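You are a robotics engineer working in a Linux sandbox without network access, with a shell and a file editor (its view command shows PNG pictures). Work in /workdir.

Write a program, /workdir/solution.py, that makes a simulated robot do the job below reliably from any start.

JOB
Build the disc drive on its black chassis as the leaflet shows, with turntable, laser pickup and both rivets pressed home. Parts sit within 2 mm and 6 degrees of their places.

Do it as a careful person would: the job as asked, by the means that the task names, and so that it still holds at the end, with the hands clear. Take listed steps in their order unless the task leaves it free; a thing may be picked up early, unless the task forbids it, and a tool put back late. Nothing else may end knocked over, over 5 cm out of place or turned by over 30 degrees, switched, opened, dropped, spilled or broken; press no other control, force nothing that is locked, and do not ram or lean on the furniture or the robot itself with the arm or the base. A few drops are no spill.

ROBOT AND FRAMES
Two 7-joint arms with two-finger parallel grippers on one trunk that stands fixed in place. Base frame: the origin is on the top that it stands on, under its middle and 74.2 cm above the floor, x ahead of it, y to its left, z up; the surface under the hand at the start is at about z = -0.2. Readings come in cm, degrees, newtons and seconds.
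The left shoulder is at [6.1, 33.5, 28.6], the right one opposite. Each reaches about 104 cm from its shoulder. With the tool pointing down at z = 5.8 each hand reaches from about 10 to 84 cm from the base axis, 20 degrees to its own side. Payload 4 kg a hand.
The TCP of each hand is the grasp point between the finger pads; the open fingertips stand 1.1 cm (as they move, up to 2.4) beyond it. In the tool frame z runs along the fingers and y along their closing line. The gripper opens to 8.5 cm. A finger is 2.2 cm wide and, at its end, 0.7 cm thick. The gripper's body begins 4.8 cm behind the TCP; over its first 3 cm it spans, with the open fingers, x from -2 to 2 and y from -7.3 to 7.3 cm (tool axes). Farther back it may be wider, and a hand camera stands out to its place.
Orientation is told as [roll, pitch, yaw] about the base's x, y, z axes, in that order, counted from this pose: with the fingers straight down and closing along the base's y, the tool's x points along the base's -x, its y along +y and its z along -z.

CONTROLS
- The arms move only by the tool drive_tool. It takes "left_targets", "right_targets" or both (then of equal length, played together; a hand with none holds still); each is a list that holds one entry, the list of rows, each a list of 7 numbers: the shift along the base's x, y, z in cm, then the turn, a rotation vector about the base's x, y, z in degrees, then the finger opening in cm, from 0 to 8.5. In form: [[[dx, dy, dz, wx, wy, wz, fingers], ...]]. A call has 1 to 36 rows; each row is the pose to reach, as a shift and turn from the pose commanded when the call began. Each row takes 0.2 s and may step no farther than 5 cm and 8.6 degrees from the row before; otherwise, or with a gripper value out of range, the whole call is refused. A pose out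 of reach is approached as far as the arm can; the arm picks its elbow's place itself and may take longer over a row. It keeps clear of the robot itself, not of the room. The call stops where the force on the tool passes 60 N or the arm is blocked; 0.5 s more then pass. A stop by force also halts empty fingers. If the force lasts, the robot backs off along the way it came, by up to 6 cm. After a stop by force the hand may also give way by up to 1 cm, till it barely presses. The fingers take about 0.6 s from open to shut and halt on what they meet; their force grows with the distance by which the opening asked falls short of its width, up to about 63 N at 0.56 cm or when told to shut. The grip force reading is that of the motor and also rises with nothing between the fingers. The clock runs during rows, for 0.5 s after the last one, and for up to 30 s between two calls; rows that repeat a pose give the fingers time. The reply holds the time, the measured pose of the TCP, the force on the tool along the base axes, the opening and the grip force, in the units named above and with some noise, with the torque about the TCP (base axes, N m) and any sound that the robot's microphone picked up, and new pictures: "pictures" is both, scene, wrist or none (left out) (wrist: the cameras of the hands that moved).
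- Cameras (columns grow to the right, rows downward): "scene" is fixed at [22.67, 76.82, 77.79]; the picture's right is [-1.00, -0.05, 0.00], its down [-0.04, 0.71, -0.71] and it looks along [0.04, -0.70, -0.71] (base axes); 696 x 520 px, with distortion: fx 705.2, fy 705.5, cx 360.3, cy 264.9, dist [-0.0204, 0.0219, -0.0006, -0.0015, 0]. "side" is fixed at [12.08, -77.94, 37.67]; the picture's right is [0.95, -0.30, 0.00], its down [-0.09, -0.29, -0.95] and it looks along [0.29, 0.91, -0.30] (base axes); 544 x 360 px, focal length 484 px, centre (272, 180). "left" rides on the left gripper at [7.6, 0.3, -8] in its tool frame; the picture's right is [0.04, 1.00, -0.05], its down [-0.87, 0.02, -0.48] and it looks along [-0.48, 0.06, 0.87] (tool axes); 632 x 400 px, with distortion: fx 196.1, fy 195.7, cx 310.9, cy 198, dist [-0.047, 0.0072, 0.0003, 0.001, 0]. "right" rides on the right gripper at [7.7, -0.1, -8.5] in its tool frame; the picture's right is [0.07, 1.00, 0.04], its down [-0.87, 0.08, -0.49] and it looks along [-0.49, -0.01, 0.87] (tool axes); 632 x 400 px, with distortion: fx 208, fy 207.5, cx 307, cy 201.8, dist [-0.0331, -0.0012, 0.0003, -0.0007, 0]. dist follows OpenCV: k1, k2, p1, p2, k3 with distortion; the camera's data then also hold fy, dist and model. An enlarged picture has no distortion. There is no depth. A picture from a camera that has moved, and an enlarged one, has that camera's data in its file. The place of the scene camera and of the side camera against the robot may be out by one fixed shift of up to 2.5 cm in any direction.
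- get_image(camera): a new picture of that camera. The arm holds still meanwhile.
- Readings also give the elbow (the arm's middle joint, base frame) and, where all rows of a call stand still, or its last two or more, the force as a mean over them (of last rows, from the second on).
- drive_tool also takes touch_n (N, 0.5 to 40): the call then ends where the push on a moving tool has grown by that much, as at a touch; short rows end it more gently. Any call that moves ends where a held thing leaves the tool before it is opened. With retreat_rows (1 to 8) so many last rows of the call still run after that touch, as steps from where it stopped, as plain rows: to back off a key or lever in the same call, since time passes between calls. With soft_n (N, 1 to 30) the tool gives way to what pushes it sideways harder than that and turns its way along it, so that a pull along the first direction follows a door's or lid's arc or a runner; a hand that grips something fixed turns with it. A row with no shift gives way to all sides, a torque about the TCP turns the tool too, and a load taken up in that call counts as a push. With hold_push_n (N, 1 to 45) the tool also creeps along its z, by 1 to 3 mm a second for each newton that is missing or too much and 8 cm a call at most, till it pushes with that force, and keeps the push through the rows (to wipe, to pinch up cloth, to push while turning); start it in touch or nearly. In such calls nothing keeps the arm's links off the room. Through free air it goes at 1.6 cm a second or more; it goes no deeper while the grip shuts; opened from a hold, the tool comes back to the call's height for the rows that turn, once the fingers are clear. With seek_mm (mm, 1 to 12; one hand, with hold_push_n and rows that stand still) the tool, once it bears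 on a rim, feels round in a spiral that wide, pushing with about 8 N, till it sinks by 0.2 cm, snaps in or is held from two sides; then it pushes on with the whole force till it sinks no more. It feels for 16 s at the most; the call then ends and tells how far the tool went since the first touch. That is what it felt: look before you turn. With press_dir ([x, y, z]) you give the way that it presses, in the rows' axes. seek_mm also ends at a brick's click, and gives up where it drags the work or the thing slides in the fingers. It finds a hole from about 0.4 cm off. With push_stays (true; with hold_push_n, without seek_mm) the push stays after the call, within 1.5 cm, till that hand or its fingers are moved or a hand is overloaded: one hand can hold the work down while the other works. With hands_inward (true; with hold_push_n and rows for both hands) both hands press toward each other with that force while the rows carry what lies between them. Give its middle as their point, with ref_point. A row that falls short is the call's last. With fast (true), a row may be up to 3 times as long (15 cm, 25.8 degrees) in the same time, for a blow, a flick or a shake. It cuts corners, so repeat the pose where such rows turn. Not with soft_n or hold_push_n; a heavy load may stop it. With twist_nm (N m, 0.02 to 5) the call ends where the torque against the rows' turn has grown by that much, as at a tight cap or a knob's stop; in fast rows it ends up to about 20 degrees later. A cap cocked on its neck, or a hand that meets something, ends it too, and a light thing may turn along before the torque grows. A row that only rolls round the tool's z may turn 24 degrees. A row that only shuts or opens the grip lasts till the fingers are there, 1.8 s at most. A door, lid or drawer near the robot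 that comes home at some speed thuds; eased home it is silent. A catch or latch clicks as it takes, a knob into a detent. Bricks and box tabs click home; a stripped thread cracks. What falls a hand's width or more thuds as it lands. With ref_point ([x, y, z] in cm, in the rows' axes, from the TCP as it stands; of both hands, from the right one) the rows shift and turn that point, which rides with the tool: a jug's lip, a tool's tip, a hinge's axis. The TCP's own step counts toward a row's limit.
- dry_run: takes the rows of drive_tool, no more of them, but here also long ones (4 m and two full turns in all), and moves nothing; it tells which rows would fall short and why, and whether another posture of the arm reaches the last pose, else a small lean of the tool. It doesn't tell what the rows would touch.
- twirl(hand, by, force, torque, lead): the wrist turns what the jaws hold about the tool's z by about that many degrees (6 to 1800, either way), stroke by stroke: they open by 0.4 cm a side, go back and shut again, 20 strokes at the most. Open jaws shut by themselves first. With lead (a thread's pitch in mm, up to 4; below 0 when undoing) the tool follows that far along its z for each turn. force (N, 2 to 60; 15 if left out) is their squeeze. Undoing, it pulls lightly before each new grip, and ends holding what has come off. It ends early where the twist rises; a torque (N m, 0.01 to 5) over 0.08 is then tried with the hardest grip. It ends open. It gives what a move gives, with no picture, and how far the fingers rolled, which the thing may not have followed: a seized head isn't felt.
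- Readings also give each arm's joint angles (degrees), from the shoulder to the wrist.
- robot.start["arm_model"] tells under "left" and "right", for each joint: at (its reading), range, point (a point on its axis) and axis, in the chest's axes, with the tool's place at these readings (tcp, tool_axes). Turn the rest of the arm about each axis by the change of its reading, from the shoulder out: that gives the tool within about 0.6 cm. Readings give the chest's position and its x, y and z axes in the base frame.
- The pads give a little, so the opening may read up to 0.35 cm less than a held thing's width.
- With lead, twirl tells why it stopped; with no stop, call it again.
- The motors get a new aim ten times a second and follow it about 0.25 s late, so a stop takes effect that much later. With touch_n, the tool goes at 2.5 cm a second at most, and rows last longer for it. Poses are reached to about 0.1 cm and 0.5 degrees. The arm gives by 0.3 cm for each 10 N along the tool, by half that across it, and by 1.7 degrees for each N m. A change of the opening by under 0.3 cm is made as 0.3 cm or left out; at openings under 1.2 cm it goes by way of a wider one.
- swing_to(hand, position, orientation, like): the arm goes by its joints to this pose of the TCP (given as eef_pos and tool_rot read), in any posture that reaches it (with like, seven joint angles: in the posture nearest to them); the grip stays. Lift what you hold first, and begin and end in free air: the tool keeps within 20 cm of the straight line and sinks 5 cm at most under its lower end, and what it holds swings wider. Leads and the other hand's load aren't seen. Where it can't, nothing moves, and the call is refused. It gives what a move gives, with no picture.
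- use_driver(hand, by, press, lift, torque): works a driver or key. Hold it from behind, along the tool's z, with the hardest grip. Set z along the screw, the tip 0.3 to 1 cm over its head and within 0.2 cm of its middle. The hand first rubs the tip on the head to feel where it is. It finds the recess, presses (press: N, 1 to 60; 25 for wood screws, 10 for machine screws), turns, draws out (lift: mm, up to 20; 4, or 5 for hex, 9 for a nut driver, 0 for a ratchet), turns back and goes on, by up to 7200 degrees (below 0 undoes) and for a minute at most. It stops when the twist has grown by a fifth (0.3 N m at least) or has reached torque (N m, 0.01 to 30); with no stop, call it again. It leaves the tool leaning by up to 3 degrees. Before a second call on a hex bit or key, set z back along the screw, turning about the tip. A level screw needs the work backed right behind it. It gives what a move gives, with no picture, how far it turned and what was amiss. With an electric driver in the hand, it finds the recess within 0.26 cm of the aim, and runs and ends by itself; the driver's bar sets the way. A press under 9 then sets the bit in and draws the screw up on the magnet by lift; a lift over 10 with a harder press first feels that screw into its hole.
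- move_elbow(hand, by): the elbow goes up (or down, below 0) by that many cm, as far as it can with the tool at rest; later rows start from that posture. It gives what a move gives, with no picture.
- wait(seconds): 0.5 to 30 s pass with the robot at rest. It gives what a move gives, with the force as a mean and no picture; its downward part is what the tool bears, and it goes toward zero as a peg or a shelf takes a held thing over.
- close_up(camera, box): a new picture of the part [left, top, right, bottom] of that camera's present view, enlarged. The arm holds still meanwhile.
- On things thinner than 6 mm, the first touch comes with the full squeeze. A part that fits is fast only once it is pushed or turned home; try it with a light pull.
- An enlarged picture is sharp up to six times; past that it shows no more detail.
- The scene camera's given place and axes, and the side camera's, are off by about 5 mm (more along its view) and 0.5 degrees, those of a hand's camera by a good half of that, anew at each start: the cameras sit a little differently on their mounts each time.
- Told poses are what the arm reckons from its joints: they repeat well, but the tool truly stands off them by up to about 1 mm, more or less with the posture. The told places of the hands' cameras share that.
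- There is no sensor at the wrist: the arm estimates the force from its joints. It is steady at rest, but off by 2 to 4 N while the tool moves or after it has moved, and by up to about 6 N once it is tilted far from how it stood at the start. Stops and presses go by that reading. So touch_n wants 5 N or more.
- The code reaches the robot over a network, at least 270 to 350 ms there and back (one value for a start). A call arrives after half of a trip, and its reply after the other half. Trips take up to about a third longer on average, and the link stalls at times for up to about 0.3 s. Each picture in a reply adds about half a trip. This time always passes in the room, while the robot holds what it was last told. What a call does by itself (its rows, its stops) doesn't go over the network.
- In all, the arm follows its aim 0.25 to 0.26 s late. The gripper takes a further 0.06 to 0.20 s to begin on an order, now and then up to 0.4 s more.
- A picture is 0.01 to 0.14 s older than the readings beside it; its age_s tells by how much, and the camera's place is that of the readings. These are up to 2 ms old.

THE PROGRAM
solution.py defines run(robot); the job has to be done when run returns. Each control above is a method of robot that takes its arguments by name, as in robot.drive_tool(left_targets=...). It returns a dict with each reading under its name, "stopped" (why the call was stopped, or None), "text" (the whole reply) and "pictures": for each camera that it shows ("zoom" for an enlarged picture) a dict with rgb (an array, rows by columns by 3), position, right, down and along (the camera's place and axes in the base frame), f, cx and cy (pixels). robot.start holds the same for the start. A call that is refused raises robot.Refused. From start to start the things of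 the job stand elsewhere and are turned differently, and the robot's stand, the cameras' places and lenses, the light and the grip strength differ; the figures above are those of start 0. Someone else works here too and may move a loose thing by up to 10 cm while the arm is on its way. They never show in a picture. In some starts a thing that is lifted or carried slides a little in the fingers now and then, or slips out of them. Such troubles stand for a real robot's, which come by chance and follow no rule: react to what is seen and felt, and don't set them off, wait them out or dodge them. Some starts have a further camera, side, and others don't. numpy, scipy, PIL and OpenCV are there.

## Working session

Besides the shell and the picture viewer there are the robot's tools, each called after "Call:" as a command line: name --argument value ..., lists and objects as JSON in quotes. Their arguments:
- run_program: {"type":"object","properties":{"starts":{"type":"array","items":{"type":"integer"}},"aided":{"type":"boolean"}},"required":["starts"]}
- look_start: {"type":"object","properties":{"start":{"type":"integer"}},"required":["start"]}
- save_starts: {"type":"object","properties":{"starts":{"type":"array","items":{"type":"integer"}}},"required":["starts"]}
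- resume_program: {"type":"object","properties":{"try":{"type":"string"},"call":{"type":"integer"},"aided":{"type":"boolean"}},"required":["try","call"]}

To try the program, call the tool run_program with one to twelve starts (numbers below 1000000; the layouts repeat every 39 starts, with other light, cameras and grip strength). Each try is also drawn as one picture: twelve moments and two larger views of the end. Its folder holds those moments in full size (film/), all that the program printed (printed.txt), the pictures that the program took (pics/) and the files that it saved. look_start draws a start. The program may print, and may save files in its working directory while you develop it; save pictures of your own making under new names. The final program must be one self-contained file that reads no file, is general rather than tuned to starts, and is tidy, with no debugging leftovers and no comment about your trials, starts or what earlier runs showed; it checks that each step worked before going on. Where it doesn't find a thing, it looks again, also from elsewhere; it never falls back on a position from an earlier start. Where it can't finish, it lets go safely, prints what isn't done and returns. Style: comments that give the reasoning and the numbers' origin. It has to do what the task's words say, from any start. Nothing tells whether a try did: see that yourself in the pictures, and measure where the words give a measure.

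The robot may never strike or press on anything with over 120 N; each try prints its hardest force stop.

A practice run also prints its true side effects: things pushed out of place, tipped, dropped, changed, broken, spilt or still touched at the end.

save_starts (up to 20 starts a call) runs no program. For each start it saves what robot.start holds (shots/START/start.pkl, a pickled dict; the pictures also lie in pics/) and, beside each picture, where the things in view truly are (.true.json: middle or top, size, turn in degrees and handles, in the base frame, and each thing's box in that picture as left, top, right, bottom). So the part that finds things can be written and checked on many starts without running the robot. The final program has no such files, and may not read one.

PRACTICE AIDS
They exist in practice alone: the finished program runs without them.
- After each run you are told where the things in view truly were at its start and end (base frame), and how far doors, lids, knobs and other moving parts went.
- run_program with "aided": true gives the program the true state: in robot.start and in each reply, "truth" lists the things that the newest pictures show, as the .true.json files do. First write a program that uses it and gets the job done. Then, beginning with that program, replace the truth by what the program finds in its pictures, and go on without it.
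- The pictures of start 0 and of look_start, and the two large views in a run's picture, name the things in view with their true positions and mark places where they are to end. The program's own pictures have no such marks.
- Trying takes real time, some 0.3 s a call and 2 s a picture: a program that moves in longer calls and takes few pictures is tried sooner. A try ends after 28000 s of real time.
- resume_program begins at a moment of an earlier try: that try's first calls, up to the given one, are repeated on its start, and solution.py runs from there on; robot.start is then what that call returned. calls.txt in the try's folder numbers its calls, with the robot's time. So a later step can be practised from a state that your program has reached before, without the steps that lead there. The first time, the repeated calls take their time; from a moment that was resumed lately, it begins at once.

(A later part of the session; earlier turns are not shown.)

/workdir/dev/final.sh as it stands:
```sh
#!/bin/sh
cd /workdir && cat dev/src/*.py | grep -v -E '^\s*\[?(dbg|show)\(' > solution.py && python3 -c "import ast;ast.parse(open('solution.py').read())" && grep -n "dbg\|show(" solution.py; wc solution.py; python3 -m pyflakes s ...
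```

```bash
cd /workdir && sed -n 990,1460p solution.py
```

```text
# ------------------------------------------------------------------------------------------------
# Getting about
# ------------------------------------------------------------------------------------------------

class Room:
    """What stands round the hands, and the moves that keep clear of it. One arm works at a time."""

    def __init__(self, robot):
        self.arms = Arm(robot, 'right'), Arm(robot, 'left')
        self.arm = self.arms[0]     # the one at work
        stands = Shape(5).turned([(6.5, -1), (6.5, 22)])    # the mast's foot between the arms
        for arm in self.arms:
            x, y = arm.shoulder[:2]
            stands.turned([(5.7, -1), (5.7, 20), (9, 20), (9, 70)], (x, y))     # with the room that the robot keeps free
            stands.box((x - 5.2, x + 5.2), (y - 5.2, y + 5.2), (-1, 1.5))
        self.things = {'stands': Body(stands, np.eye(4))}    # by name; parts by their Part
        self.snags = []             # tool poses that the fingers have failed to get down to
        self.table = HIGH - 14      # till the top has been looked at, the hands stay well above it

    def clearances(self, balls, poses, without=None, far=2.5):
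        """For each pose and each ball, how far it stays from everything, up to far."""
        centres = balls[:, :3] @ poses[:, :3, :3].transpose(0, 2, 1) + poses[:, None, :3, 3]
        gaps = centres[..., 2] - self.table - balls[:, 3]
        for name, body in self.things.items():
            near = norm(centres - body.middle) - balls[:, 3] < body.radius + far
            if name is not without and near.any():
                radii = np.broadcast_to(balls[:, 3], near.shape)[near]
                gaps[near] = np.minimum(gaps[near], body.distance(centres[near], radii + far) - radii)
        return np.minimum(gaps, far)

    def space(self, points, without):
        """How far these points lie from everything but the ground."""
        return np.min([body.distance(points) for name, body in self.things.items() if name not in (without, 'board')], 0)

    def bulk(self, arm):
        """The balls of a hand as it is now, and as it will be once its fingers have moved."""
        return np.r_[hand_balls(arm.width, arm.mount), skin(arm.held) if arm.held else hand_balls(arm.opening, arm.mount)]

    def route(self, arm, start, goal, balls, without=None):
        """The corners of the shortest clear way between two poses, or None. It may rise at the start,
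        come down at the end, and go by one pose between them at which the arm is at ease."""
        ends = np.array([start, goal])
        a, b = arm.coordinates(ends)
        end_gaps, slack = self.clearances(balls, ends, without).min(1), min(arm.slack(ends).min(), 1) - 1

        @functools.cache
        def clear(*leg):
            poses = arm.steps(np.array(leg), 1.2, 4)
            if arm.slack(poses).min() < slack:
                return False
            # The arm cuts corners at speed, so it gets 1.5 cm, except where it leaves or nears an end.
            away = norm(poses[:, None, :3, 3] - ends[:, :3, 3])
            aside = norm(poses[:, None, :2, 3] - ends[:, :2, 3])
            wanted = np.minimum(1.5, (np.minimum(end_gaps - 0.15, 0.4) + 0.25 * aside + 0.02 * away).min(1))
            return (self.clearances(balls, poses, without, far=1.6).min(1) >= wanted).all()

        firsts, lasts = ([end + (0, 0, up, 0, 0, 0) for up in (0, 3, 7, 13, 22)] for end in (a, b))
        vias = [[np.r_[radius, c[1], z, 0, 0, c[5]]] for c in np.linspace(a, b, 5)
                for radius in (38, 47, 56) for z in (16, 26, HIGH)]
        ways = [np.array([a, first, *via, last, b]) for first, via, last in itertools.product(firsts, [[]] + vias, lasts)]
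        for corners in sorted(ways, key=lambda way: norm(np.diff(way[:, :3], axis=0)).sum() + 10 * len(way)):
            if all(clear(tuple(p), tuple(q)) for p, q in zip(corners, corners[1:])):
                return corners
        return None

    def follow(self, arm, corners):
        """Drives along a route. Each corner is held for a row, and the elbow is put right after
        every 70 degrees of turning."""
        poses = []
        for leg in zip(corners, corners[1:]):
            if norm(leg[1] - leg[0]) > 0.02:
                poses += poses[-1:] + list(arm.steps(leg, 4.7, 8.1))
        while poses:
            count = next((i for i, pose in enumerate(poses) if norm(change(arm.pose, pose)[3:]) > 70), len(poses))
            stop = arm.drive(poses[:count])
            if stop:
                raise Trouble('the %s hand stopped on its way: %s' % (arm.side, stop))
            arm.raise_elbow()
            if count == len(poses) or not arm.near(poses[count - 1], 1, 4):
                return
            poses = poses[count - 1:]

    def travel(self, arm, goal):
        if arm is not self.arm:
            self.park()
            self.arm = arm
        for _ in range(3):
            corners = self.route(arm, arm.command, goal, self.bulk(arm))
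            if corners is None:
                break
            self.follow(arm, corners)
            if arm.near(goal, 0.5, 2.5):
                return
        arm.doubt += 0.5
        raise Trouble('the %s hand found no way to its goal' % arm.side)

    def park(self):
        self.travel(self.arm, self.arm.park)
        self.arm.unflip()

    def view_from(self, point, distance, arms=None, toward=None, unlike=(), spin=None):
        """Takes a hand to the handiest free pose from which its camera sees a point.

        The fingers fill the lower half of the picture, so the point is put 15 degrees above its middle.
        toward is the wanted direction of view; without it the tool points down, or else leans a little.
        unlike lists places of the camera to keep away from; spin is the wanted turn of the last joint.
        """
        choices = []
        for arm in arms or self.arms:
            sight = arm.mount[:3, :3] @ SIGHT
            poses = []
            leans = [np.zeros(3)] + [22 * turn(a * Z)[:3, 0] for a in range(0, 360, 90)] * (toward is None)
            for lean, yaw in itertools.product(leans, range(0, 360, 30)):
                pose = turn(lean) @ turn(yaw * Z) @ DOWN
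                if toward is not None:
                    pose = turn(swing(pose[:3, :3] @ sight, toward)) @ pose
                poses.append(moved(pose, point - pose[:3, :3] @ (arm.mount[:3, 3] + distance * sight)))
            poses = np.array(poses)
            arm.opening = WIDEST
            for pose in poses[(arm.slack(poses) > 5) & (self.clearances(self.bulk(arm), poses).min(1) > 1.5)]:
                eye = apply(pose, arm.mount[:3, 3])
                novelty = min([angle(eye - point, other - point) for other in unlike] + [22])
                cost = arm.effort(pose) + 4 * (arm is not self.arm) + 6 * arm.doubt + 0.12 * angle(eye - point, Z) - 0.5 * novelty
                if spin is not None:
                    c = arm.coordinates(pose)
                    cost += 0.1 * abs(c[5] - c[1] - 180 - spin) + 0.3 * norm(c[3:5])
                choices.append((cost, arm, pose))
        for _, arm, pose in sorted(choices, key=lambda choice: choice[0])[:6]:
            if self.route(arm, arm.command, pose, self.bulk(arm)) is not None:
                return self.travel(arm, pose)
        raise Trouble('no hand can get its camera there')

    def in_view(self, point, distance):
        """Whether the camera at work has a good view of a point as it stands."""
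        camera = self.arm.pose @ self.arm.mount
        p = apply(inv(camera), point)
        return (0.75 < norm(p) / distance < 1.2 and angle(camera[:3, 3] - point, Z) < 30
                and (abs(unit(p) - SIGHT)[:2] < (0.42, 0.15)).all())

    def see(self, point, radius, subject=None):
        """A picture from the hand at work that knows which things, but for its subject, block the view."""
        picture = self.arm.look(point, radius)
        picture.blockers += [body for name, body in self.things.items()
                             if name != subject and (name == 'chassis' or name in PARTS)]
        return picture

    def see_part(self, part, body):
        return self.see(body.middle, min(body.radius + 1.5, 6), part)


# ------------------------------------------------------------------------------------------------
# Setting up: the chassis, the cameras' mounts and the leaflet
# ------------------------------------------------------------------------------------------------

def find_chassis(room):
    """Looks over the top ahead of the robot, then to its sides. One picture can't tell size from
    distance, so for now the chassis is taken to lie on a board on a top at z = -0.3."""
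    for y in (-8, 25, -40, 5):
        point = np.array([33, y, BOARD_THICK - 0.3])
        room.view_from(point, 52)
        picture = room.see(point, 26)
        view = picture.facing(point, 40, 3.5, Z)
        _, body = max((slide(view, Body(CHASSIS, shift(point) @ turn(yaw * Z), size), 28)
                       for yaw in range(0, 180, 4) for size in np.arange(0.88, 1.13, 0.03)), key=lambda entry: entry[0])
        found = best_of(locate(picture, body.at(body.pose @ turn(yaw * Z)), 1.5, 7) for yaw in (0, 180))
        if found.match > 0.4 and found.score > 100:
            return found.body.scaled((picture.eye[2] - point[2]) / (picture.eye[2] - found.body.pose[2, 3]), picture.eye)
    raise Trouble('the chassis is nowhere to be seen')


def sight_pads(arm):
    """Where the middle of the shut pads' pale sides is in the camera's own frame."""
    arm.fingers(0)
    for _ in range(3):
        picture = arm.look(apply(arm.pose, np.mean(PLATES.bounds, 0)), 2.4)
        picture.blockers = []
        plates = Body(PLATES, arm.pose)
        normal = arm.pose[:3, 0]
        _, plates = slide(picture.facing(plates.middle, 3.8, 25, normal), plates, 1.5, normal)
        found = fit([picture], plates, (0.5, 0.5, 0.5, 0.3, 0.3, 0.3), 0.15)
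        if found.match > 0.4:
            return apply(inv(picture.camera), found.body.middle)
        arm.straight(moved(arm.pose, turned=-20 * np.sign(arm.joints[6]) * arm.roll_sense * Z))    # other light
    raise Trouble("the %s camera doesn't show the fingers" % arm.side)


def nudged(pose, x):
    return pose @ shift(x[:3]) @ turn(x[3:6])


def calibrate(room, arm, pads):
    """Finds how a camera really sits on its hand; gives the chassis, whose pose and size come with that.

    They are right when views of the chassis from several sides agree and the pads show where they are.
    The black chassis also serves as a grey card for the camera's colour cast.
    """
    chassis, views, greys = room.things['chassis'], [], []
    # Views side by side give the size, turned and leaning ones the mount. The later ones are spares.
    for along, spin, lean in (-5, -50, 0), (5, -50, 0), (0, 60, 0), (0, 60, 0.5), (5, 0, 0), (-5, 0, 0), (0, -90, 0.3):
        if len(views) == 4:
            break
        toward = unit(lean * unit((chassis.middle - arm.shoulder) * (1, 1, 0)) - Z) if lean else None
        try:
            room.view_from(chassis.world((along, 0, 3)), 25, [arm], toward, spin=spin * np.sign(-arm.shoulder[1]))
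        except Trouble:
            continue
        picture = room.see(chassis.middle, 9, 'chassis')
        found = locate(picture, chassis, 1.5, 11)
        if found.match > 0.45:
            views.append((arm.pose, found.body.at(inv(picture.camera) @ found.body.pose)))
            greys.append(unit(picture.colour(picture.project(found.body.world(np.c_[3 * circle(40) + (3, 0), [FLOOR] * 40])))))
    if len(views) < 3:
        raise Trouble("the %s camera doesn't show the chassis clearly" % arm.side)

    def misfit(x):
        mount = nudged(arm.told_mount, x[7:])
        seen = [change(nudged(chassis.pose, x), tool @ mount @ body.scaled(x[6] / body.size, 0).pose) for tool, body in views]
        return np.r_[np.ravel(np.divide(seen, (0.03, 0.03, 0.03, 0.1, 0.1, 0.06))),      # how far views scatter
                     (apply(mount, pads) - np.mean(PLATES.bounds, 0)) / 0.012,
                     turn_of(nudged(chassis.pose, x) @ turn(-heading(chassis.pose[:3, 0]) * Z))[:2] / 0.1,    # it lies level
                     x[7:] / 0.35]                                                       # a mount's told error

    x = least_squares(misfit, np.r_[np.zeros(6), chassis.size, np.zeros(6)], loss='soft_l1', f_scale=2).x
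    arm.mount = nudged(arm.told_mount, x[7:])
    arm.doubt = max(np.sqrt(np.mean(misfit(x) ** 2)) - 1, 0)
    arm.gains = np.mean(greys, 0).max() / np.mean(greys, 0)
    return Body(CHASSIS, nudged(chassis.pose, x), x[6])


def lay_out(room, chassis):
    """Notes the chassis, and what goes with it: the board under it and the top under that."""
    pose = moved(chassis.pose, turned=swing(chassis.axis, Z))
    room.things.update(chassis=chassis.at(pose), board=Body(BOARD, pose, chassis.size),
                       block=Body(BLOCK, pose, chassis.size), outskirts=Body(OUTSKIRTS, pose))
    room.table = pose[2, 3] - BOARD_THICK * chassis.size


def behind_board(room):
    """The pose of a leaflet that leans back right behind the middle of the board."""
    board = room.things['board']
    return board.pose @ shift((0, BOARD.bounds[1][1] + 2, room.table - board.pose[2, 3])) @ turn(LEAFLET_LEAN * X)


def find_leaflet(room):
    """The leaflet topples at a touch. Unless it is found, the whole strip behind the board stays barred."""
    guess = Body(LEAFLET, behind_board(room))
    for distance, steepness in (45, 0.6), (38, 1.2), (48, 2):
        try:
            room.view_from(guess.middle, distance, toward=-unit(guess.axis + steepness * Z))
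        except Trouble:
            continue
        picture = room.see(guess.middle, 28)
        view = picture.facing(guess.middle, 42, 3.5, guess.axis)
        _, body = max((slide(view, Body(LEAFLET, moved(guess.pose, turned=yaw * Z), size), 18, guess.axis)
                       for yaw in range(-6, 7, 2) for size in np.arange(0.88, 1.13, 0.015)), key=lambda entry: entry[0])
        found = fit([picture], body, (2, 2, 2, 0.3, 0.3, 2), 0.6)
        if found.rim > 0.45 and found.score > 30:
            body = found.body.scaled((picture.eye[2] - room.table) / (picture.eye[2] - found.body.pose[2, 3]), picture.eye)
            room.things['leaflet'] = Body(LEAFLET_BULK, body.pose, body.size)
            return


def set_up(room):
    pads = {}
    for arm in reversed(room.arms):
        arm.limber_up()
        pads[arm] = sight_pads(arm)
        arm.opening = WIDEST
    room.arm = room.arms[1]
    room.park()
    room.arm = room.arms[0]
    lay_out(room, find_chassis(room))
    room.things['leaflet'] = Body(LEAFLET_STRIP, behind_board(room))
    seen = {}
    for arm in sorted(room.arms, key=lambda arm: arm is not room.arm):
        seen[arm] = calibrate(room, arm, pads[arm])
        lay_out(room, seen[min(seen, key=lambda arm: arm.doubt)])
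    find_leaflet(room)


# ------------------------------------------------------------------------------------------------
# Finding the parts
# ------------------------------------------------------------------------------------------------

# Middles of the pictures that cover the board and its surroundings, in the chassis's frame.
TILES = [(-27, 8), (-27, -13), (-9, -13), (-9, 8), (9, 8), (9, -13), (27, -13), (27, 8)]
MORE_TILES = [(x, y) for x in (-36, -18, 0, 18, 36) for y in (12, -3, -20)]


def convincing(found, part, picture):
    """Whether a Fit shows this part: enough of its outline is there, round the right colour.
    Grey tells little, so a grey part has to show more edges, unless its coloured mark shows."""
    if found.rim < 0.42:
        return False
    body = found.body
    picture = picture.facing(body.middle, 1.5 * body.radius, COARSE if part.shape.toothed else 15)
    _, pixels, _, outer = picture.outline(body)
    if outer.sum() < 8:
        return False
    middle = picture.project(body.middle)
    inside, outside = (picture.colour(middle + k * (pixels[outer] - middle)) for k in (0.75, 1.3))
    marked = part.mark and passes_for(picture.colour(picture.project(body.world(part.mark[1])) + 2 * circle(8)), part.mark[0])
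    return (found.score > (12 if part.colour != 'grey' else 25 if marked else 45 * np.sqrt(part.shape.radius))
            and passes_for(inside, part.colour) and (part.colour != 'white' or inside.sum() > 1.1 * outside.sum()))


def stood(body, level, eye):
    """A body slid along the line of sight from eye till it stands on this level."""
    sight = eye - body.middle
    return body.at(moved(body.pose, sight * (level - body.lowest) / sight[2]))


class Survey:
    """Keeps track of where the loose parts lie."""

    def __init__(self, room):
        self.room = room
        self.loose = list(PARTS)
        self.lost_at = {}
        self.failed_from = []       # where the camera was when an inspection last failed
        self.size = room.things['chassis'].size

    def missing(self):
        return [part for part in self.loose if part not in self.room.things]

    def behind(self, picture, pixel):
        """Where a pixel's ray first meets a known thing, and that thing's name; None for the top."""
        points = picture.on_plane(pixel, np.outer(self.room.table + np.arange(10, -0.01, -0.1), Z))
        hits = [(np.argmax(inside), name) for name, body in self.room.things.items()
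                if (inside := body.distance(points, 0.1) < 0.05).any()]
        index, name = min(hits, key=lambda hit: hit[0], default=(-1, None))
        return points[index], name

    def unclaimed(self, part, body, eye):
        """Whether a body that was seen from eye is more than a second sight of a known thing."""
        points = body.middle + 0.7 * (body.world(body.shape.points[::5]) - body.middle)
        beyond = body.middle + 4 * unit(body.middle - eye)
        for name, other in self.room.things.items():
            if name in PARTS and (name.like(part) or name in self.loose) and other.hides(beyond[None], eye):
                return False
            if name != 'board' and (other.distance(points, 0.1) < 0).mean() > 0.3:
                return False
        return True

    def scan(self, point, radius, thorough=False):
        """Looks for the missing parts within radius of a point. A thorough look allows for parts that have
        fallen, on any face and onto the assembly, and enlarges the likeliest spot for a part that is faint."""
        picture = self.room.see(point, radius + 1.5)
        per_cm = picture.pixels_per_cm(point)
        finds, hints = [], collections.defaultdict(list)

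        def look_for(parts, foot, reach, picture=picture):
            for i, part in enumerate(parts):
                if not any(part.like(other) for other in parts[:i]):
                    found = recognise(picture, part.shape, self.size, foot, reach, thorough)
                    body = stood(found.body, foot[2], picture.eye)
                    if convincing(found, part, picture):
                        finds.append((found.score, part, body))
                    elif thorough and found.rim > 0.3 and self.unclaimed(part, body, picture.eye):
                        hints[part].append((found.match, picture.on_plane(picture.project(body.middle), foot)))

        look_for([part for part in self.missing() if part.shape.radius > 4], point, radius)
        for pixel in spots(picture, 0.6 * per_cm) + spots(picture, 1.5 * per_cm):
            foot, name = self.behind(picture, pixel)
            beside = any(body.hides(foot[None], picture.eye, 0.3) for body in picture.blockers)
            if norm(foot - point) > radius or name in ('leaflet', 'stands', *self.loose) or beside and not thorough:
                continue
            colour = picture.colour(pixel + 0.45 * per_cm * circle(16))
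            look_for([part for part in self.missing() if part.shape.radius < 4
                      and (part.colour == 'grey' or passes_for(colour, part.colour))], foot, 1.2)
        for part, places in hints.items():
            foot = max(places, key=lambda place: place[0])[1]
            look_for([part], foot, 1.2, self.room.see(foot, part.shape.radius + 3))
        # A hub can pass for a small part, so the fit that explains more takes a place first.
        for _, kind, body in sorted(finds, key=lambda find: -find[0]):
            part = next((part for part in self.missing() if part.like(kind)), None)
            if part and self.unclaimed(part, body, picture.eye):
                self.room.things[part] = body

    def sweep(self, points, radius, thorough=False, wanted=PARTS):
        """Scans round one point after another till none of the wanted parts is missing."""
        for point in points:
            if not set(wanted) & set(self.missing()):
                return
            try:
                if not self.room.in_view(point, 3.2 * radius):
                    self.room.view_from(point, 3.2 * radius)
            except Trouble:
                continue
            self.scan(point, radius, thorough)

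    def on_board(self, tiles):
        return [apply(self.room.things['board'].pose, (x, y, 0)) for x, y in tiles]

    def take_stock(self):
        """Finds all loose parts afresh."""
        for part in self.loose:
            self.room.things.pop(part, None)
        way = 1 if self.room.arm.side == 'left' else -1
        self.sweep(self.on_board(TILES[::way]), 14)
        self.sweep(self.on_board(MORE_TILES[::-way]), 12, thorough=True)

    def search(self, part):
        """Finds a part that has fallen or been moved, and its neighbours: first near where it last was,
        then everywhere."""
        if part in self.lost_at:
            foot = np.r_[self.lost_at[part][:2], self.room.things['board'].pose[2, 3]]
            for radius in 7, 13:
                self.sweep([foot], radius, True, self.lost_at)
            self.sweep(foot + np.c_[6 * circle(4), [0] * 4], 8, True, self.lost_at)
        if part in self.missing():
            self.take_stock()
        if part in self.missing():
            raise Trouble('the %s is nowhere to be seen' % part.name)

    def choose(self, part, point):
        """Of two loose parts that are alike, makes the one nearer to a point this part: it may be in the way."""
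        things = self.room.things
        if part in things:
            twin = min((other for other in self.loose if other.like(part) and other in things),
                       key=lambda other: norm(things[other].middle - point))
            things[part], things[twin] = things[twin], things[part]

    def neighbours(self, part, point):
        """The other loose parts within 4 of a point, the nearest first."""
        gaps = {other: body.distance(point[None])[0] for other, body in self.room.things.items() if other in self.loose}
        return sorted((other for other in gaps if other is not part and gaps[other] < 4), key=gaps.get)

    def lose(self, part, point):
        """Forgets where a part is; and those near it, which it or the fingers may have shifted."""
        for other in [part] + self.neighbours(part, point):
            self.room.things.pop(other, None)
            self.lost_at[other] = point

    def grounded(self, pictures, body, part):
        """Sets a body on the surface that it nearly lies on, and flat if it nearly is, or if nothing
        could prop it up. Pictures tell distance and tilt least well, and this takes that doubt out."""
        room, points = self.room, body.world(body.shape.points)
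        board = room.things['board']
        over_board = np.mean(board.distance(points * (1, 1, 0) + room.table * Z) < 0.01)
        level = board.pose[2, 3] if over_board > 0.5 else room.table
        if (abs(room.things['chassis'].local(body.middle)[:2]) < (10.5, 6.5)).all():
            level += self.size * FLOOR
        propped = 0 < over_board < 0.75 or room.space(points, part).min() < 0.2
        flat = angle(body.axis, body.levelled().axis) < (13 / body.radius if propped else 15) and abs(body.lowest - level) < 0.6
        if flat:
            body = body.levelled()
        elif propped:
            level = min(level, room.table, key=lambda level: abs(level - body.lowest))
        if body.lowest > room.table and abs(body.lowest - level) > (0.25 if propped and not flat else 0.7):
            return body
        tilt = 0.02 if flat else 1
        return fit(pictures, stood(body, level, pictures[0].eye), (0.3, 0.3, 0.002, tilt, tilt, 3), 0.12).body

    def inspect(self, part):
        """Measures how a part lies, from close by and from two sides."""
        room = self.room
        if part in self.missing():
            self.search(part)
        body, pictures = room.things[part], []
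        freedom = (0.7, 0.7, 0.7, *[20 / body.radius] * 3)
        while len(pictures) < 2:
            room.view_from(body.middle, 19 + body.radius, unlike=[picture.eye for picture in pictures] or self.failed_from)
            picture = room.see(body.middle, body.radius + 2.5, part)
            if pictures:
                found = triangulate(pictures[0], picture, body, freedom)
            else:
                foot = picture.on_plane(picture.project(body.middle), body.lowest * Z)
                found = best_of([home_in([picture], body, freedom),
                                 recognise(picture, part.shape, self.size, foot, 2, part in self.lost_at)])
            pictures.append(picture)
```

```bash
cd /workdir && sed -n 1460,1680p solution.py
```

```text
            pictures.append(picture)
            if not (convincing(found, part, picture) if len(pictures) == 1 else found.match > 0.4):
                self.failed_from = [picture.eye for picture in pictures]
                self.lose(part, body.middle)
                raise Trouble("the %s isn't where it was" % part.name)
            body = found.body
        self.failed_from = []
        room.things[part] = self.grounded(pictures, body, part)
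        return room.things[part]


# ------------------------------------------------------------------------------------------------
# Choosing a grip. Costs are on one rough scale, on which leaning the tool by 30 degrees costs 1.
# ------------------------------------------------------------------------------------------------

# Where a part may be let go: its poses and their costs, how far above them it may be released, from
# what height it is lowered, and how far the tool, and its camera's line of sight, may lean for that.
Goals = collections.namedtuple('Goals', 'poses costs lifts hover leans')
# Where the tool takes or leaves a part, and how far the fingers may open there.
Stance = collections.namedtuple('Stance', 'pose opening lift')
Plan = collections.namedtuple('Plan', 'cost arm width pick place')
FLATTEST = 81, 90   # at these leans of the tool and of the line of sight, wrist and camera come down to the top
LIFT = 2.5          # how far a part is raised before it is carried off


def alike(body):
    """The poses in which a body looks as it does; a round one by steps, from that with a level y axis."""
    shape, middle = body.shape, shift(body.size * np.mean(body.shape.bounds, 0))
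    turns = [np.eye(4)] + [middle @ turn(180 * (Y if shape.round else Z)) @ inv(middle)] * shape.twofold
    if shape.round:
        turns = [turn((heading(body.pose[2, :2]) + spin) * Z) @ T for T in turns for spin in range(0, 360, 15)]
    return body.pose @ np.array(turns)


def seat_goals(part, seat):
    """A part that is half way onto its pin drops, or can be pressed, the rest of the way.
    A low camera takes an error of height for one of place, so only a rivet, which can't be stood up
    first, is put in by a hand that leans far."""
    poses, entry = alike(seat), seat.size * part.entry
    if part.shape is RIVET:     # it hovers high enough for its hole to show
        return Goals(poses, np.zeros(len(poses)), entry * 0.14 * np.arange(5), entry + 1.5, FLATTEST)
    return Goals(poses, np.zeros(len(poses)), entry * 0.14 * np.arange(4), entry + 1, (32, 46))


def awkwardness(room, body):
    """What it would cost the arms to come at a resting body, leaning by up to 25 degrees toward its top."""
    tool = shift(body.middle + 4 * Z) @ turn((heading(body.axis) + 180) * Z) @ DOWN
    tool = moved(tool, turned=swing(Z, Z + 0.47 * body.axis))[None]
    return sum(min(posture_costs(arm, tool)[0], 5) + 5 * (room.clearances(hand_balls(0, arm.mount), tool).min() < 0)
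               for arm in room.arms)


def resting_tilts(shape):
    """The tilts at which a part may be set down, with their costs. It should come out nearer to upright.
    But a rivet can't stand on its point, and a damper falls on its side from a tilt of over 47."""
    if shape is RIVET:
        return {tilt: ((abs(tilt) - 90) / 20) ** 2 for tilt in (-120, -90, -60, 60, 90, 120)}
    if shape is DAMPER:
        return {tilt + end: (tilt / 16) ** 2 for tilt in (-30, 0, 30, 90) for end in (0, 180)}
    return {tilt: (tilt / 16) ** 2 for tilt in range(-150, 181, 30)}


def resting_goals(room, part, body):
    """Open spots on either half of the board, for a part that can't go to its seat in one grip."""
    poses, costs = [], []
    axes = (Y,) if part.shape.round else (X, Y)
    for side in (-1, 1):
        grid = room.things['board'].world([(side * x, y, 0) for x in range(14, 25) for y in range(-11, 8)])
        space = room.space(grid, part)
        spot = grid[np.argmax(np.minimum(space, body.radius + 6) - 0.01 * norm(grid - grid.mean(0)))]
        if space.max() < body.radius + 0.5:
            continue
        for yaw, (tilt, cost), axis in itertools.product(range(0, 360, 30), resting_tilts(part.shape).items(), axes):
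            lying = body.at(turn(yaw * Z) @ turn(tilt * axis))
            poses.append(moved(lying.pose, spot - (*lying.middle[:2], lying.lowest)))
            costs.append(cost + awkwardness(room, body.at(poses[-1])))
    return Goals(np.reshape(poses, (-1, 4, 4)), np.array(costs), (0, 0.3, 0.7), 1.7, FLATTEST)


def grips(hold, size, pitch):
    """Tool poses in a part's frame that take a hold, pitched about the closing line: (cost, pose).
    The less of the hold's length lies well on the pads, the more it costs."""
    frame = moved(hold.frame, (size - 1) * hold.frame[:3, 3]) @ turn(pitch * Y) @ DOWN
    line = np.outer(np.linspace(-0.48, 0.48, 25) * size * hold.length, hold.frame[:3, 2] @ frame[:3, :3])
    found = []
    for aside, depth in itertools.product(np.linspace(-0.84, 0.84, 9), np.arange(0.1, 1.35, 0.1)):
        contact = size * hold.length * np.mean((abs(line[:, 0] + aside) < PAD_WIDTH / 2 - 0.08) & (line[:, 2] < depth - 0.12))
        if contact > 0.28:
            found.append((hold.cost + 2 / contact + abs(aside) + 0.1 / depth,
                          frame @ shift((-aside, 0, depth - fingertip(size * hold.width)))))
    return found


def posture_costs(arm, tools, leans=FLATTEST):
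    """The cost of a leaning tool, of a camera that looks at the fingertips more flatly than the 37 degrees
    of an upright one, and of nearing a joint's stop; at each pose and on the way up from it."""
    lean = angle(tools[:, :3, 2], -Z)
    glance = angle(tools[:, :3, :3] @ (fingertip(0) * Z - arm.mount[:3, 3]), -Z)
    slack = np.minimum(arm.slack(tools), arm.slack(shift(6 * Z) @ tools))
    costs = (lean / 30) ** 2 + (np.maximum(glance - 37, 0) / 25) ** 2 + 0.2 * np.maximum(15 - slack, 0)
    return np.where((lean < leans[0]) & (glance < leans[1]) & (slack > 2), costs, np.inf)


def stances(room, arm, part, width, tools, costs, lifts=(0,)):
    """Adds the cost of a tight spot to that of each tool pose, and gives each its Stance. To gain
    room the fingers may open less, or stay higher."""
    shut = hand_balls(width, arm.mount)

    def tightness(todo, spare, lift):
        balls = np.r_[hand_balls(width + spare, arm.mount), shut[shut[:, 2] > fingertip(width) - 0.5]]
        gaps = room.clearances(balls, shift(lift * Z) @ tools[todo], part, far=0.3).min(1)
        return np.where(gaps > 0.06, 60 * (0.3 - gaps) ** 2, np.inf)

    totals, chosen = np.full(len(tools), np.inf), {}
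    free = np.flatnonzero(costs < np.inf)
    free = free[tightness(free, 0.5, max(lifts)) < np.inf]
    for extra, spare, lift in sorted((6 * lift + 3 * (1 - spare), spare, lift) for spare in (1, 0.5) for lift in lifts):
        todo = free[costs[free] + extra < np.minimum(totals[free], totals.min(initial=np.inf) + 1)]
        if len(todo):
            for i, total in zip(todo, costs[todo] + extra + tightness(todo, spare, lift)):
                if total < totals[i]:
                    totals[i], chosen[i] = total, Stance(tools[i], width + spare, lift)
    return totals, chosen


def poised(tool):
    """The pose from which the fingers come down on a part: above it, and along the pads' faces."""
    closing = tool[:3, 1]
    return moved(tool, 2.2 * unit(Z - closing * closing[2]))


def reachable(room, part, tool, balls):
    """Whether the fingers have a clear way down to a pose, and haven't been stopped on one much like it."""
    way_down = np.linspace(poised(tool), tool, 12)
    return room.clearances(balls, way_down, part, far=0.3).min() > 0.04 and not any(
        norm(snag[:3, 3] - tool[:3, 3]) < 2 and (abs(np.diag(snag.T @ tool)[:3]) > np.cos(np.radians(14))).all()
        for snag in room.snags)


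def plan_move(room, part, goals, whim=0.0):
    """The cheapest Plan to take a part from where it lies to one of the goals in one grip, or None.

    Grips are tried in the order of what they cost at least. whim shakes up that order after a failure.
    """
    body, choices, dice = room.things[part], [], np.random.default_rng()
    lying = alike(body)
    handicap = {arm: 1.5 * (arm is not room.arm) + 4 * arm.doubt + 3 * whim * dice.random() for arm in room.arms}
    # Few grips fit both between a lying rivet and the board and between its head and the bridge.
    pitches = range(0, 181, 6) if part.shape is RIVET else range(0 if part.shape.round else -165, 181, 15)
    for hold, pitch in itertools.product(part.holds, pitches):
        family = grips(hold, body.size, pitch)
        for arm, flip in itertools.product(room.arms, (np.eye(4), turn(180 * Z)) if family else ()):
            picks, places = lying @ family[0][1] @ flip, goals.poses @ family[0][1] @ flip
            pairs = ((posture_costs(arm, picks) + 0.2 * arm.effort(picks) + whim * dice.random(len(picks)))[:, None]
                     + posture_costs(arm, places, goals.leans) + goals.costs + 0.4 * arm.effort(places, picks[:, None]) + handicap[arm])
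            least = pairs.min(initial=np.inf)
            choices += [(least + cost, cost, pairs, arm, body.size * hold.width, grip @ flip) for cost, grip in family]
    best = Plan(np.inf, *[None] * 4)
    for least, cost, pairs, arm, width, grip in sorted(choices, key=lambda choice: choice[0]):
        if least >= best.cost - 0.7:
            break
        balls = hand_balls(width + 0.4, arm.mount)
        if (body.distance(apply(body.pose @ grip, balls[:, :3])) - balls[:, 3]).min() < 0.12:
            continue
        costs = np.where(pairs + cost < best.cost, pairs + cost, np.inf)
        totals, picks = stances(room, arm, part, width, lying @ grip, costs.min(1))
        i = totals.argmin()
        if totals[i] >= best.cost or not reachable(room, part, picks[i].pose, hand_balls(picks[i].opening, arm.mount)):
            continue
        totals, places = stances(room, arm, part, width, goals.poses @ grip, costs[i] - costs[i].min() + totals[i], goals.lifts)
        j = totals.argmin()
        if totals[j] >= best.cost:
            continue
        # A way that is barred for one grip is barred for its whole family, which shares pairs.
        if room.route(arm, arm.command, poised(picks[i].pose), hand_balls(picks[i].opening, arm.mount)) is None:
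            pairs[i] = np.inf
        elif room.route(arm, moved(picks[i].pose, LIFT * Z), moved(places[j].pose, goals.hover * Z),
                        np.r_[balls, skin(body.at(inv(grip)))], part) is None:
            pairs[i, j] = np.inf
        else:
            best = Plan(totals[j], arm, width, picks[i], places[j])
    return best if best.arm else None


def plan_nudge(room, part):
    """A level push that takes a hemmed-in part out into the open: (arm, opening, start, end), or None.
    The inside of one finger pushes; where there is room, the other keeps the part from rolling on."""
    body, choices = room.things[part], []
    for way, stroke in itertools.product(np.pad(circle(24), ((0, 0), (0, 1))), (2, 4, 6, 9)):
        path = np.array([shift(far * way) for far in np.arange(0, stroke + 0.1, 0.5)])
        gaps = room.clearances(skin(body), shift(0.3 * Z) @ path, part).min(1)
        before, after = room.space(body.middle + np.outer((0, stroke), way), part) - body.radius
        if gaps.min() < min(gaps[0], 0) - 0.15 or after < min(before + 0.5, 2):
            continue
        extent = (body.world(body.shape.points) - body.middle) @ way
        openings = min(np.ptp(extent) + 0.7, WIDEST), WIDEST
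        for arm, opening, aside, yaw in itertools.product(room.arms, openings, (0, -0.45, 0.45, -0.9, 0.9), (-90, 90)):
            place = np.r_[body.middle[:2], body.lowest + 0.3 + fingertip(opening)] + (extent.min() - 0.3 + opening / 2) * way
            tools = path @ shift(place) @ turn((heading(way) + yaw) * Z) @ DOWN @ shift(aside * X)
            cost = 0.2 * stroke - 2 * min(after, 3) + 2 * abs(aside) + 0.3 * opening + posture_costs(arm, tools[[0, -1]]).sum()
            choices.append((cost, arm, opening, tools))
    for cost, arm, opening, tools in sorted(choices, key=lambda choice: choice[0]):
        balls = hand_balls(opening, arm.mount)
        if (cost < np.inf and room.clearances(balls, tools, part, far=0.3).min() > 0.08
                and reachable(room, part, tools[0], balls)
                and room.route(arm, arm.command, poised(tools[0]), balls) is not None):
            return arm, opening, tools[0], tools[-1]
    return None


def plan_release(room, part, width, goals):
    """The best Stance in which to leave the part that the hand at work holds, or None."""
    arm = room.arm
    tools = goals.poses @ inv(arm.held.pose)
    costs = posture_costs(arm, tools) + goals.costs + arm.effort(tools)
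    totals, places = stances(room, arm, part, width, tools, costs, goals.lifts)
    return places[totals.argmin()] if places else None


# ------------------------------------------------------------------------------------------------
# The job
```

```bash
cd /workdir && sed -n 1680,2070p solution.py
```

```text
# The job
# ------------------------------------------------------------------------------------------------

TOUCH = 7       # the force reading is off by up to 4 N on the move
PRESSES = 12, 22, 32, 39, 45    # push fits take up to about 36 N; 45 is the most that the arm holds
FAILURES = 14   # how often a part may go wrong before the job is given up
# How a part may have moved between the pads, along the closing line as y: as they shut on it; and
# since then not at all, by sliding up or down, or also by turning.
ON_GRIPPING = (0.08, 0.15, 0.04, 0.1, 0.1, 0.5), (0.2, 0.2, 0.08, 1, 4, 0.5)
ON_THE_WAY = (0.003, 0.003, 0.003, 0.03, 0.03, 0.1), (0.003, 0.003, 0.5, 0.03, 0.03, 0.1), (0.1, 0.05, 0.2, 1.5, 6, 0.5)


class Job:
    def __init__(self, room):
        self.room, self.survey = room, Survey(room)
        self.chassis = room.things['chassis']       # as it was last seen well
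        self.size = self.chassis.size
        self.picked = None                          # the part that was last taken up

    # Seats

    def seat(self, part):
        return Body(part.shape, self.room.things['chassis'].pose @ shift(self.size * np.array(part.seat)), self.size)

    def seat_for(self, part, body):
        """The body in its seat, turned no more than it needs to be."""
        seat = self.seat(part)
        if not part.shape.round:
            return body.at(min(alike(seat), key=lambda pose: norm(change(body.pose, pose)[3:])))
        end = np.sign(body.axis[2]) if part.shape.twofold else 1
        upright = body.at(moved(body.pose, turned=swing(body.axis, end * Z)))
        return body.at(moved(upright.pose, seat.middle - upright.middle))

    def off_seat(self, part, body):
        """How far a body is beside its seat, above it and turned from it."""
        goal = self.seat_for(part, body)
        off = body.middle - goal.middle
        return norm(off[:2]), off[2], norm(change(goal.pose, body.pose)[3:])

    def on_pin(self, part, body):
        """Whether a part needs no more than a press. For a rivet it will do to stand in its hole's mouth."""
        aside, above, turned = self.off_seat(part, body)
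        highest = (1.05 if part.shape is RIVET else 0.8) * self.size * part.entry
        return aside < 0.25 and turned < 12 and -0.35 < above < highest

    # Looking

    def sight_seat(self, part):
        """Measures the seat with the same camera from the same pose as the held part, so their errors
        cancel. A hand that leans over with a rivet hides most of the chassis, but sees the hole itself."""
        room = self.room
        load = [room.arm.load] if room.arm.held else []
        picture = room.see(self.seat(part).middle, 9, 'chassis')
        picture.blockers += load
        found = fit([picture], self.chassis, (0.3, 0.3, 0.1, 0.1, 0.1, 1), 0.25)
        if found.score > 130:
            self.chassis = found.body
        room.things['chassis'] = self.chassis
        if load and part.shape is RIVET:
            hole = Body(RIVET_HOLE, self.seat(part).pose, self.size)
            picture = room.arm.look(hole.middle, 2)
            picture.blockers, sight = load, unit(picture.eye - hole.middle)
            found = fit([picture], slide(picture, hole, 0.25, sight)[1], (0.1, 0.1, *[0.001] * 4), 0.1,
                        axes=turn(swing(Z, sight))[:3, :3])
            if found.match > 0.6 and angle(sight, Z) < 70:
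                room.things['chassis'] = self.chassis.at(moved(self.chassis.pose, found.body.middle - hole.middle))

    def in_hand(self, part, freedoms, gain=1.2):
        """Measures how the part sits in the fingers. Each wider freedom has to fit better by this gain."""
        arm = self.room.arm
        picture = self.room.see_part(part, arm.load)
        axes = turn((heading(arm.pose[:3, 1]) - 90) * Z)[:3, :3]
        fits = [refit(picture, arm.load, freedom, (0, -0.45, 0.45, 0.9) if freedom[2] > 0.1 else (0,), axes)
                for freedom in freedoms]
        best = max(fits, key=lambda found: found.match / gain ** fits.index(found))
        if best.match < 0.25:
            raise Trouble("the %s doesn't show between the fingers" % part.name)
        arm.held = best.body.at(inv(arm.pose) @ best.body.pose)

    def behold(self, part):
        """Measures how a part sits on its pin, from where the hand is, or else from better places."""
        room, eyes = self.room, []
        goal = self.seat_for(part, room.things[part])
        for _ in range(3):
            if eyes:
                room.view_from(goal.middle, 16 + goal.radius, unlike=eyes + [goal.middle + Z])
            picture = room.see_part(part, goal)
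            eyes.append(picture.eye)
            found = refit(picture, goal, (0.01, 0.01, 0.5, 3, 3, 1), np.arange(0, 0.8 * part.entry, 0.4))
            if found.match > 0.42 and self.on_pin(part, found.body):
                room.things[part] = found.body
                return
        self.survey.lose(part, goal.middle)
        raise Trouble("the %s didn't stay in its seat" % part.name)

    # Handling

    def come_down(self, part, goal):
        arm = self.room.arm
        touched = arm.straight(goal, 0.3, touch_n=TOUCH)
        if not arm.near(goal, 0.2 if touched else 0.3, 2):
            self.room.snags.append(goal)
            if touched:
                self.survey.lose(part, self.room.things[part].middle)
            raise Trouble("the fingers didn't get down to the %s" % part.name)

    def take_hold(self, part, plan):
        """0.4 less than its width holds a rigid part with 15 to 40 N. A damper gets only a few newtons:
        squeezed by a tenth, its hole is narrower than its pin. Fingers that shut farther than the part
        is wide have got no more than its brink, so it lies lower than it seemed to."""
        room, arm = self.room, plan.arm
        for squeeze in (0.08, 0.12, 0.17, 0.3) if part.soft else (0.4, 0.5, 0.7):
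            arm.fingers(plan.width - squeeze)
            if arm.grip > 1.3 and (part.soft or arm.width > plan.width - 0.3 * squeeze):
                if arm.grip < 12 and not part.soft:     # the jaws' play has used up the squeeze
                    arm.fingers(arm.opening - 0.35)
                return
            arm.fingers(plan.pick.opening)
            if not part.soft:
                height = arm.pose[2, 3]
                if arm.straight(moved(arm.command, -0.25 * Z), 0.06, touch_n=TOUCH):
                    arm.straight(moved(arm.command, 0.1 * Z))
                room.things[part] = room.things[part].at(moved(room.things[part].pose, (arm.pose[2, 3] - height) * Z))
        raise Trouble('the fingers missed the %s' % part.name)

    def pick(self, part, plan):
        room, arm, body = self.room, plan.arm, self.room.things[part]
        arm.fingers(plan.pick.opening)
        room.travel(arm, poised(plan.pick.pose))
        picture = room.see_part(part, body)
        freedom = (0.13, 0.13, 0.06, 0.1, 0.1, 1)
        found = fit([picture], body, freedom)
        if found.match < 0.45:      # the two arms may disagree by more than a fit reaches
            found = best_of([found, fit([picture], slide(picture, body, 0.7)[1], freedom)])
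        if found.match < 0.3:
            self.survey.lose(part, body.middle)
            raise Trouble("the %s isn't where it was" % part.name)
        if found.score > 20:    # else too little of it shows to improve on what is known
            room.things[part] = found.body
        goal = room.things[part].pose @ inv(body.pose) @ plan.pick.pose
        if not arm.near(poised(goal), 0.2 * (plan.pick.opening - plan.width), 1):
            arm.settle(poised(goal), 0.1)
        self.come_down(part, goal)
        self.take_hold(part, plan)
        self.picked, arm.held = part, body.at(inv(arm.pose) @ room.things.pop(part).pose)
        room.snags.clear()
        self.in_hand(part, ON_GRIPPING)
        if arm.straight(moved(arm.pose, LIFT * Z), 1):
            raise Trouble("the %s didn't come up with the fingers" % part.name)

    def let_go(self, part, opening):
        arm = self.room.arm
        self.room.things[part], arm.held = arm.load, None
        arm.fingers(opening)
        arm.straight(moved(arm.pose, 3.5 * Z), 1.2)

    def set_down(self, part, goals, place):
        room, arm = self.room, self.room.arm
        room.travel(arm, moved(place.pose, goals.hover * Z))
        arm.straight(moved(place.pose, place.lift * Z), 0.2, touch_n=TOUCH)
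        self.let_go(part, place.opening)
        self.survey.lost_at[part] = room.things[part].middle

    def nudge(self, part, arm, opening, start, end):
        room = self.room
        arm.fingers(opening)
        room.travel(arm, poised(start))
        self.come_down(part, start)
        arm.straight(end, 0.4, touch_n=TOUCH)
        self.survey.lose(part, room.things[part].middle + change(start, arm.pose)[:3])
        arm.straight(moved(arm.pose, 3.5 * Z - 0.3 * unit(change(start, end)[:3])), 1.2)

    def lower(self, part, goal, lift, sway):
        """Lowers the held part onto its pin, till lift above the tool's goal; tells whether it went on.

        The fits are closer than the arm is true, and a part sticks on its chamfer rather than slide down
        it. So over the first 0.6 the tool may sway by 0.15, along the petals of a flower.
        """
        arm, entry = self.room.arm, self.size * part.entry
        unloaded = arm.force[2]
        if sway:
            t = np.linspace(0, 1, 36)
            path = np.c_[0.15 * np.sin(8 * np.pi * t)[:, None] * circle(36), np.maximum(entry + 0.1 - 0.7 * t, lift)]
            arm.drive([moved(goal, step) for step in path], touch_n=TOUCH)
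            self.in_hand(part, ON_THE_WAY, gain=1.05)   # it may give way in the fingers before the arm feels it
            if not self.on_pin(part, arm.load):
                return False
        # A rivet springs out again unless it is pushed past a first catch, 0.5 deep, of a third of its full force.
        most = 2 * TOUCH if part.shape is RIVET else TOUCH
        target = moved(goal, lift * Z)
        for _ in range(4):      # the arm gives way to a tight fit, so what is left is asked for again
            touched = arm.straight(target, 0.15, touch_n=most)
            above = arm.pose[2, 3] - goal[2, 3]
            target = moved(arm.command, (lift - above) * Z)
            if touched or above < lift + 0.12 or arm.force[2] - unloaded > most + 2:
                break
        return above < max(entry - 0.33, lift + 0.12)

    def ease(self, unloaded):
        """Takes the push off the held part, since a light one that is let go under load springs away.
        It falls by about 25 N to the cm."""
        arm = self.room.arm
        for _ in range(3):
            push = arm.force[2] - unloaded
            if push < 3.5:
                return
            arm.straight(moved(arm.command, push / 25 * Z), 0.15)

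    def clear_catch(self, part):
        """A weak grip may slide on a rivet before that passes its first catch, which would then throw it out.
        It stands safely, ready to be pressed, if it is let go just above the catch, 0.15 deep in the hole."""
        arm, entry = self.room.arm, self.size * part.entry
        self.in_hand(part, ON_THE_WAY[:2])
        for _ in range(4):
            depth = entry - self.off_seat(part, arm.load)[1]
            if not 0.2 < depth < 0.47:
                return
            arm.straight(moved(arm.command, (depth - 0.12) * Z), 0.1)

    def feel_in(self, part):
        """Lets the held part feel round for its way in; tells whether it found it."""
        arm = self.room.arm
        arm.drive([arm.command] * 2, hold_push_n=10, seek_mm=3, press_dir=[0, 0, -1])
        self.in_hand(part, ON_THE_WAY)
        return self.off_seat(part, arm.load)[1] < self.size * part.entry - 0.3

    def insert(self, part, goals, place):
        """Lines the part up over its seat by sight and lowers it. If it comes to bear on the pin or the
        rim it is lined up afresh, and at last made to feel for the way in."""
        room, arm, entry = self.room, self.room.arm, self.size * part.entry
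        room.travel(arm, moved(place.pose, goals.hover * Z))
        for attempt in range(3):
            self.in_hand(part, ON_THE_WAY, gain=1 if attempt else 1.2)
            self.sight_seat(part)
            goal = self.seat_for(part, arm.load).pose @ inv(arm.held.pose)
            if norm(change(place.pose, goal)[3:]) > 12:
                raise Trouble('the %s has turned in the fingers' % part.name)
            arm.settle(moved(goal, (entry + 0.3) * Z), 0.05)
            unloaded = arm.force[2]
            # A part that was pushed up in the fingers doesn't take them deeper than was planned.
            lift = min(place.lift + max(place.pose[2, 3] - goal[2, 3] - 0.1, 0), 0.42 * entry)
            sway = attempt or part.shape in (RIVET, DAMPER)
            if self.lower(part, goal, lift, sway) or attempt == 2 and not part.soft and self.feel_in(part):
                self.ease(unloaded)
                if part.shape is RIVET:
                    self.clear_catch(part)
                return self.let_go(part, place.opening)
            if not arm.holding:
                raise Trouble('the %s slipped out' % part.name)
            arm.straight(moved(goal, goals.hover * Z), 0.6)
        raise Trouble("the %s doesn't go in" % part.name)

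    def press(self, part, forces):
        """Presses the part down with the fingertips, harder each time till it snaps home.
        Tells how far above its seat it then feels."""
        room, seat = self.room, self.seat(part)
        height, gap = self.size * np.array(part.face)
        top = moved(seat.pose, (height + fingertip(gap)) * Z)
        tools = np.array([top @ turn(yaw * Z) @ DOWN for yaw in range(0, 360, 15 if part.shape.round else 180)])
        arm = room.arm
        gaps = room.clearances(hand_balls(gap, arm.mount), tools, part, far=0.5).min(1)
        tool = tools[np.argmin(posture_costs(arm, tools) + arm.effort(tools) - 20 * gaps)]
        arm.fingers(gap)
        hover = (self.size * part.entry + 0.5) * Z
        room.travel(arm, moved(tool, hover))
        self.sight_seat(part)
        tool = moved(tool, self.seat(part).middle - seat.middle)
        arm.settle(moved(tool, hover), 0.08)
        # Under load the arm also bends away from its shoulder, and drags the part askew with 0.3 of the
        # force. A push that leans as much toward the shoulder comes out straight.
        way, snaps = -unit(Z + 0.3 * unit((tool[:3, 3] - arm.shoulder) * (1, 1, 0))), arm.snaps
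        arm.straight(moved(tool, -0.2 * Z), 0.15, touch_n=TOUCH)
        for force in forces:
            arm.drive([arm.command] * 4, hold_push_n=force, press_dir=way.tolist())
            if arm.snaps > snaps:
                break
        felt = arm.pose[2, 3] - tool[2, 3]
        arm.straight(moved(arm.command, -(0.06 * force + 0.3) * way), 1)    # as far as the arm gave way
        arm.straight(moved(arm.command, 3 * Z), 1.2)
        return felt

    # Steps

    def snaps(self):
        return sum(arm.snaps for arm in self.room.arms)

    def clear_away(self, part, whim):
        """Puts a part down in the open, or else pushes it out of its corner; tells whether there was a way."""
        room = self.room
        goals = resting_goals(room, part, room.things[part])
        if plan := plan_move(room, part, goals, whim):
            self.pick(part, plan)
            self.set_down(part, goals, plan.place)
        elif plan := plan_nudge(room, part):
            self.nudge(part, *plan)
        return bool(plan)

    def bring(self, part, whim):
        """Gets a part onto its pin. One that can't go there in one grip is first got into the open; if the
        fingers can't get at it at all, a neighbour has to make way."""
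        room, survey = self.room, self.survey
        survey.choose(part, self.seat(part).middle)
        for _ in range(5):
            body = survey.inspect(part)
            if self.on_pin(part, body):
                return
            goals = seat_goals(part, self.seat(part))
            if plan := plan_move(room, part, goals, whim):
                self.pick(part, plan)
                self.insert(part, goals, plan.place)
                return self.behold(part)
            if not (self.clear_away(part, whim) or any(survey.inspect(other) and self.clear_away(other, whim)
                                                       for other in survey.neighbours(part, body.middle))):
                room.snags.clear()
                raise Trouble("the fingers can't get at the %s" % part.name)
        raise Trouble("the %s doesn't come to lie handily" % part.name)

    def send_home(self, part, snaps):
        """Takes a part that is on its pin all the way down. A push fit is home once it has been heard
        to snap; snaps is the count from before the part was touched."""
        things = self.room.things
        if part.push_fit:
            self.press(part, PRESSES if self.snaps() == snaps else PRESSES[:2])
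            self.behold(part)
            if self.snaps() == snaps:
                raise Trouble("the %s hasn't snapped home" % part.name)
        else:
            _, above, turned = self.off_seat(part, things[part])
            if (above > 0.2 or turned > 5) and self.press(part, PRESSES[:1]) > 0.2:
                raise Trouble("the %s doesn't go all the way down" % part.name)
        things[part] = self.seat_for(part, things[part])
        if part.shape is BRIDGE:    # a hand that brings a rivet may see more of it than of the chassis
            things['chassis'] = self.chassis = Body(CHASSIS.joined(things.pop(part).shape, part.seat), self.chassis.pose, self.size)

    def recover(self):
        """Frees the hand after trouble: what it still holds is set down, what it lost is noted as lost."""
        room, arm, part = self.room, self.room.arm, self.picked
        if arm.held and arm.holding:
            arm.straight(moved(arm.pose, 3 * Z), 1)
            goals = resting_goals(room, part, arm.held)
            place = plan_release(room, part, arm.width + 0.2, goals)
            try:
                if place and arm.holding:
                    return self.set_down(part, goals, place)
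            except Trouble:
                pass
        if arm.held:
            if arm.holding:
                arm.straight(moved(arm.pose, (room.table - arm.load.lowest) * Z), 0.4, touch_n=TOUCH)
            self.survey.lose(part, arm.load.middle)
            arm.held = None
        arm.fingers(arm.width + 0.5)
        if room.clearances(room.bulk(arm), arm.pose[None]).min() < 2:
            arm.straight(moved(arm.pose, 3 * Z), 1.5)

    def install(self, part):
        snaps = self.snaps()
        for failures in range(FAILURES):
            try:
                if failures % 3 == 2:       # something else may have been moved into the way
                    self.room.park()
                    self.survey.take_stock()
                self.bring(part, whim=min(failures, 2))
                self.send_home(part, snaps)
                return self.survey.loose.remove(part)
            except (Trouble, self.room.arm.robot.Refused) as trouble:
                print('Trying again: %s.' % trouble)
                self.recover()
        raise Trouble("the %s couldn't be fitted" % part.name)


def run(robot):
    room = Room(robot)
    loose = PARTS
    try:
        set_up(room)
        job = Job(room)
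        loose = job.survey.loose
        job.survey.take_stock()
        for part in PARTS:
            job.install(part)
    except (Trouble, robot.Refused) as trouble:
        print('Stopped: %s.' % trouble)
    try:
        room.park()
    except (Trouble, robot.Refused) as trouble:
        print('Not parked: %s.' % trouble)
    print('Not done: %s.' % ', '.join(part.name for part in loose) if loose else 'The drive is built.')
```

```bash
cd /workdir && python3 - <<'EOF'
import ast,builtins
t=ast.parse(open('solution.py').read())
for f in ast.walk(t):
    if isinstance(f,ast.FunctionDef):
        st={n.id for n in ast.walk(f) if isinstance(n,ast.Name) and isinstance(n.ctx,ast.Store)}|{a.arg for a in f.args.args}
        ld={n.id for n in ast.walk(f) if isinstance(n,ast.Name) and isinstance(n.ctx,ast.Load)}
        u=st-ld-{'_','self'}
        if u: print(f.name,u)
allld={n.id for n in ast.walk(t) if isinstance(n,ast.Name) and isinstance(n.ctx,ast.Load)}|{n.attr for n in ast.walk(t) if isinstance(n,ast.Attribute) and isinstance(n.ctx,ast.Load)}
for n in ast.walk(t):
    if isinstance(n,(ast.FunctionDef,ast.ClassDef)) and n.name not in allld: print('unused def',n.name)
    if isinstance(n,ast.Attribute) and isinstance(n.ctx,ast.Store) and n.attr not in allld: print('unused attr',n.attr)
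for n in t.body:
    if isinstance(n,ast.Assign):
        for m in ast.walk(n):
            if isinstance(m,ast.Name) and isinstance(m.ctx,ast.Store) and m.id not in allld: print('unused global',m.id)
EOF
grep -n -i "open(\|truth\|pickle\|start [0-9]\|trial\|earlier run" solution.py; cp solution.py dev/final_a.py
```

```text
triangulate {'nearer'}
unused def run
unused def __init__
unused def __init__
unused def __init__
unused def __init__
unused def __init__
unused def __init__
unused def __init__
unused def __init__
unused def __init__
unused def __init__
```

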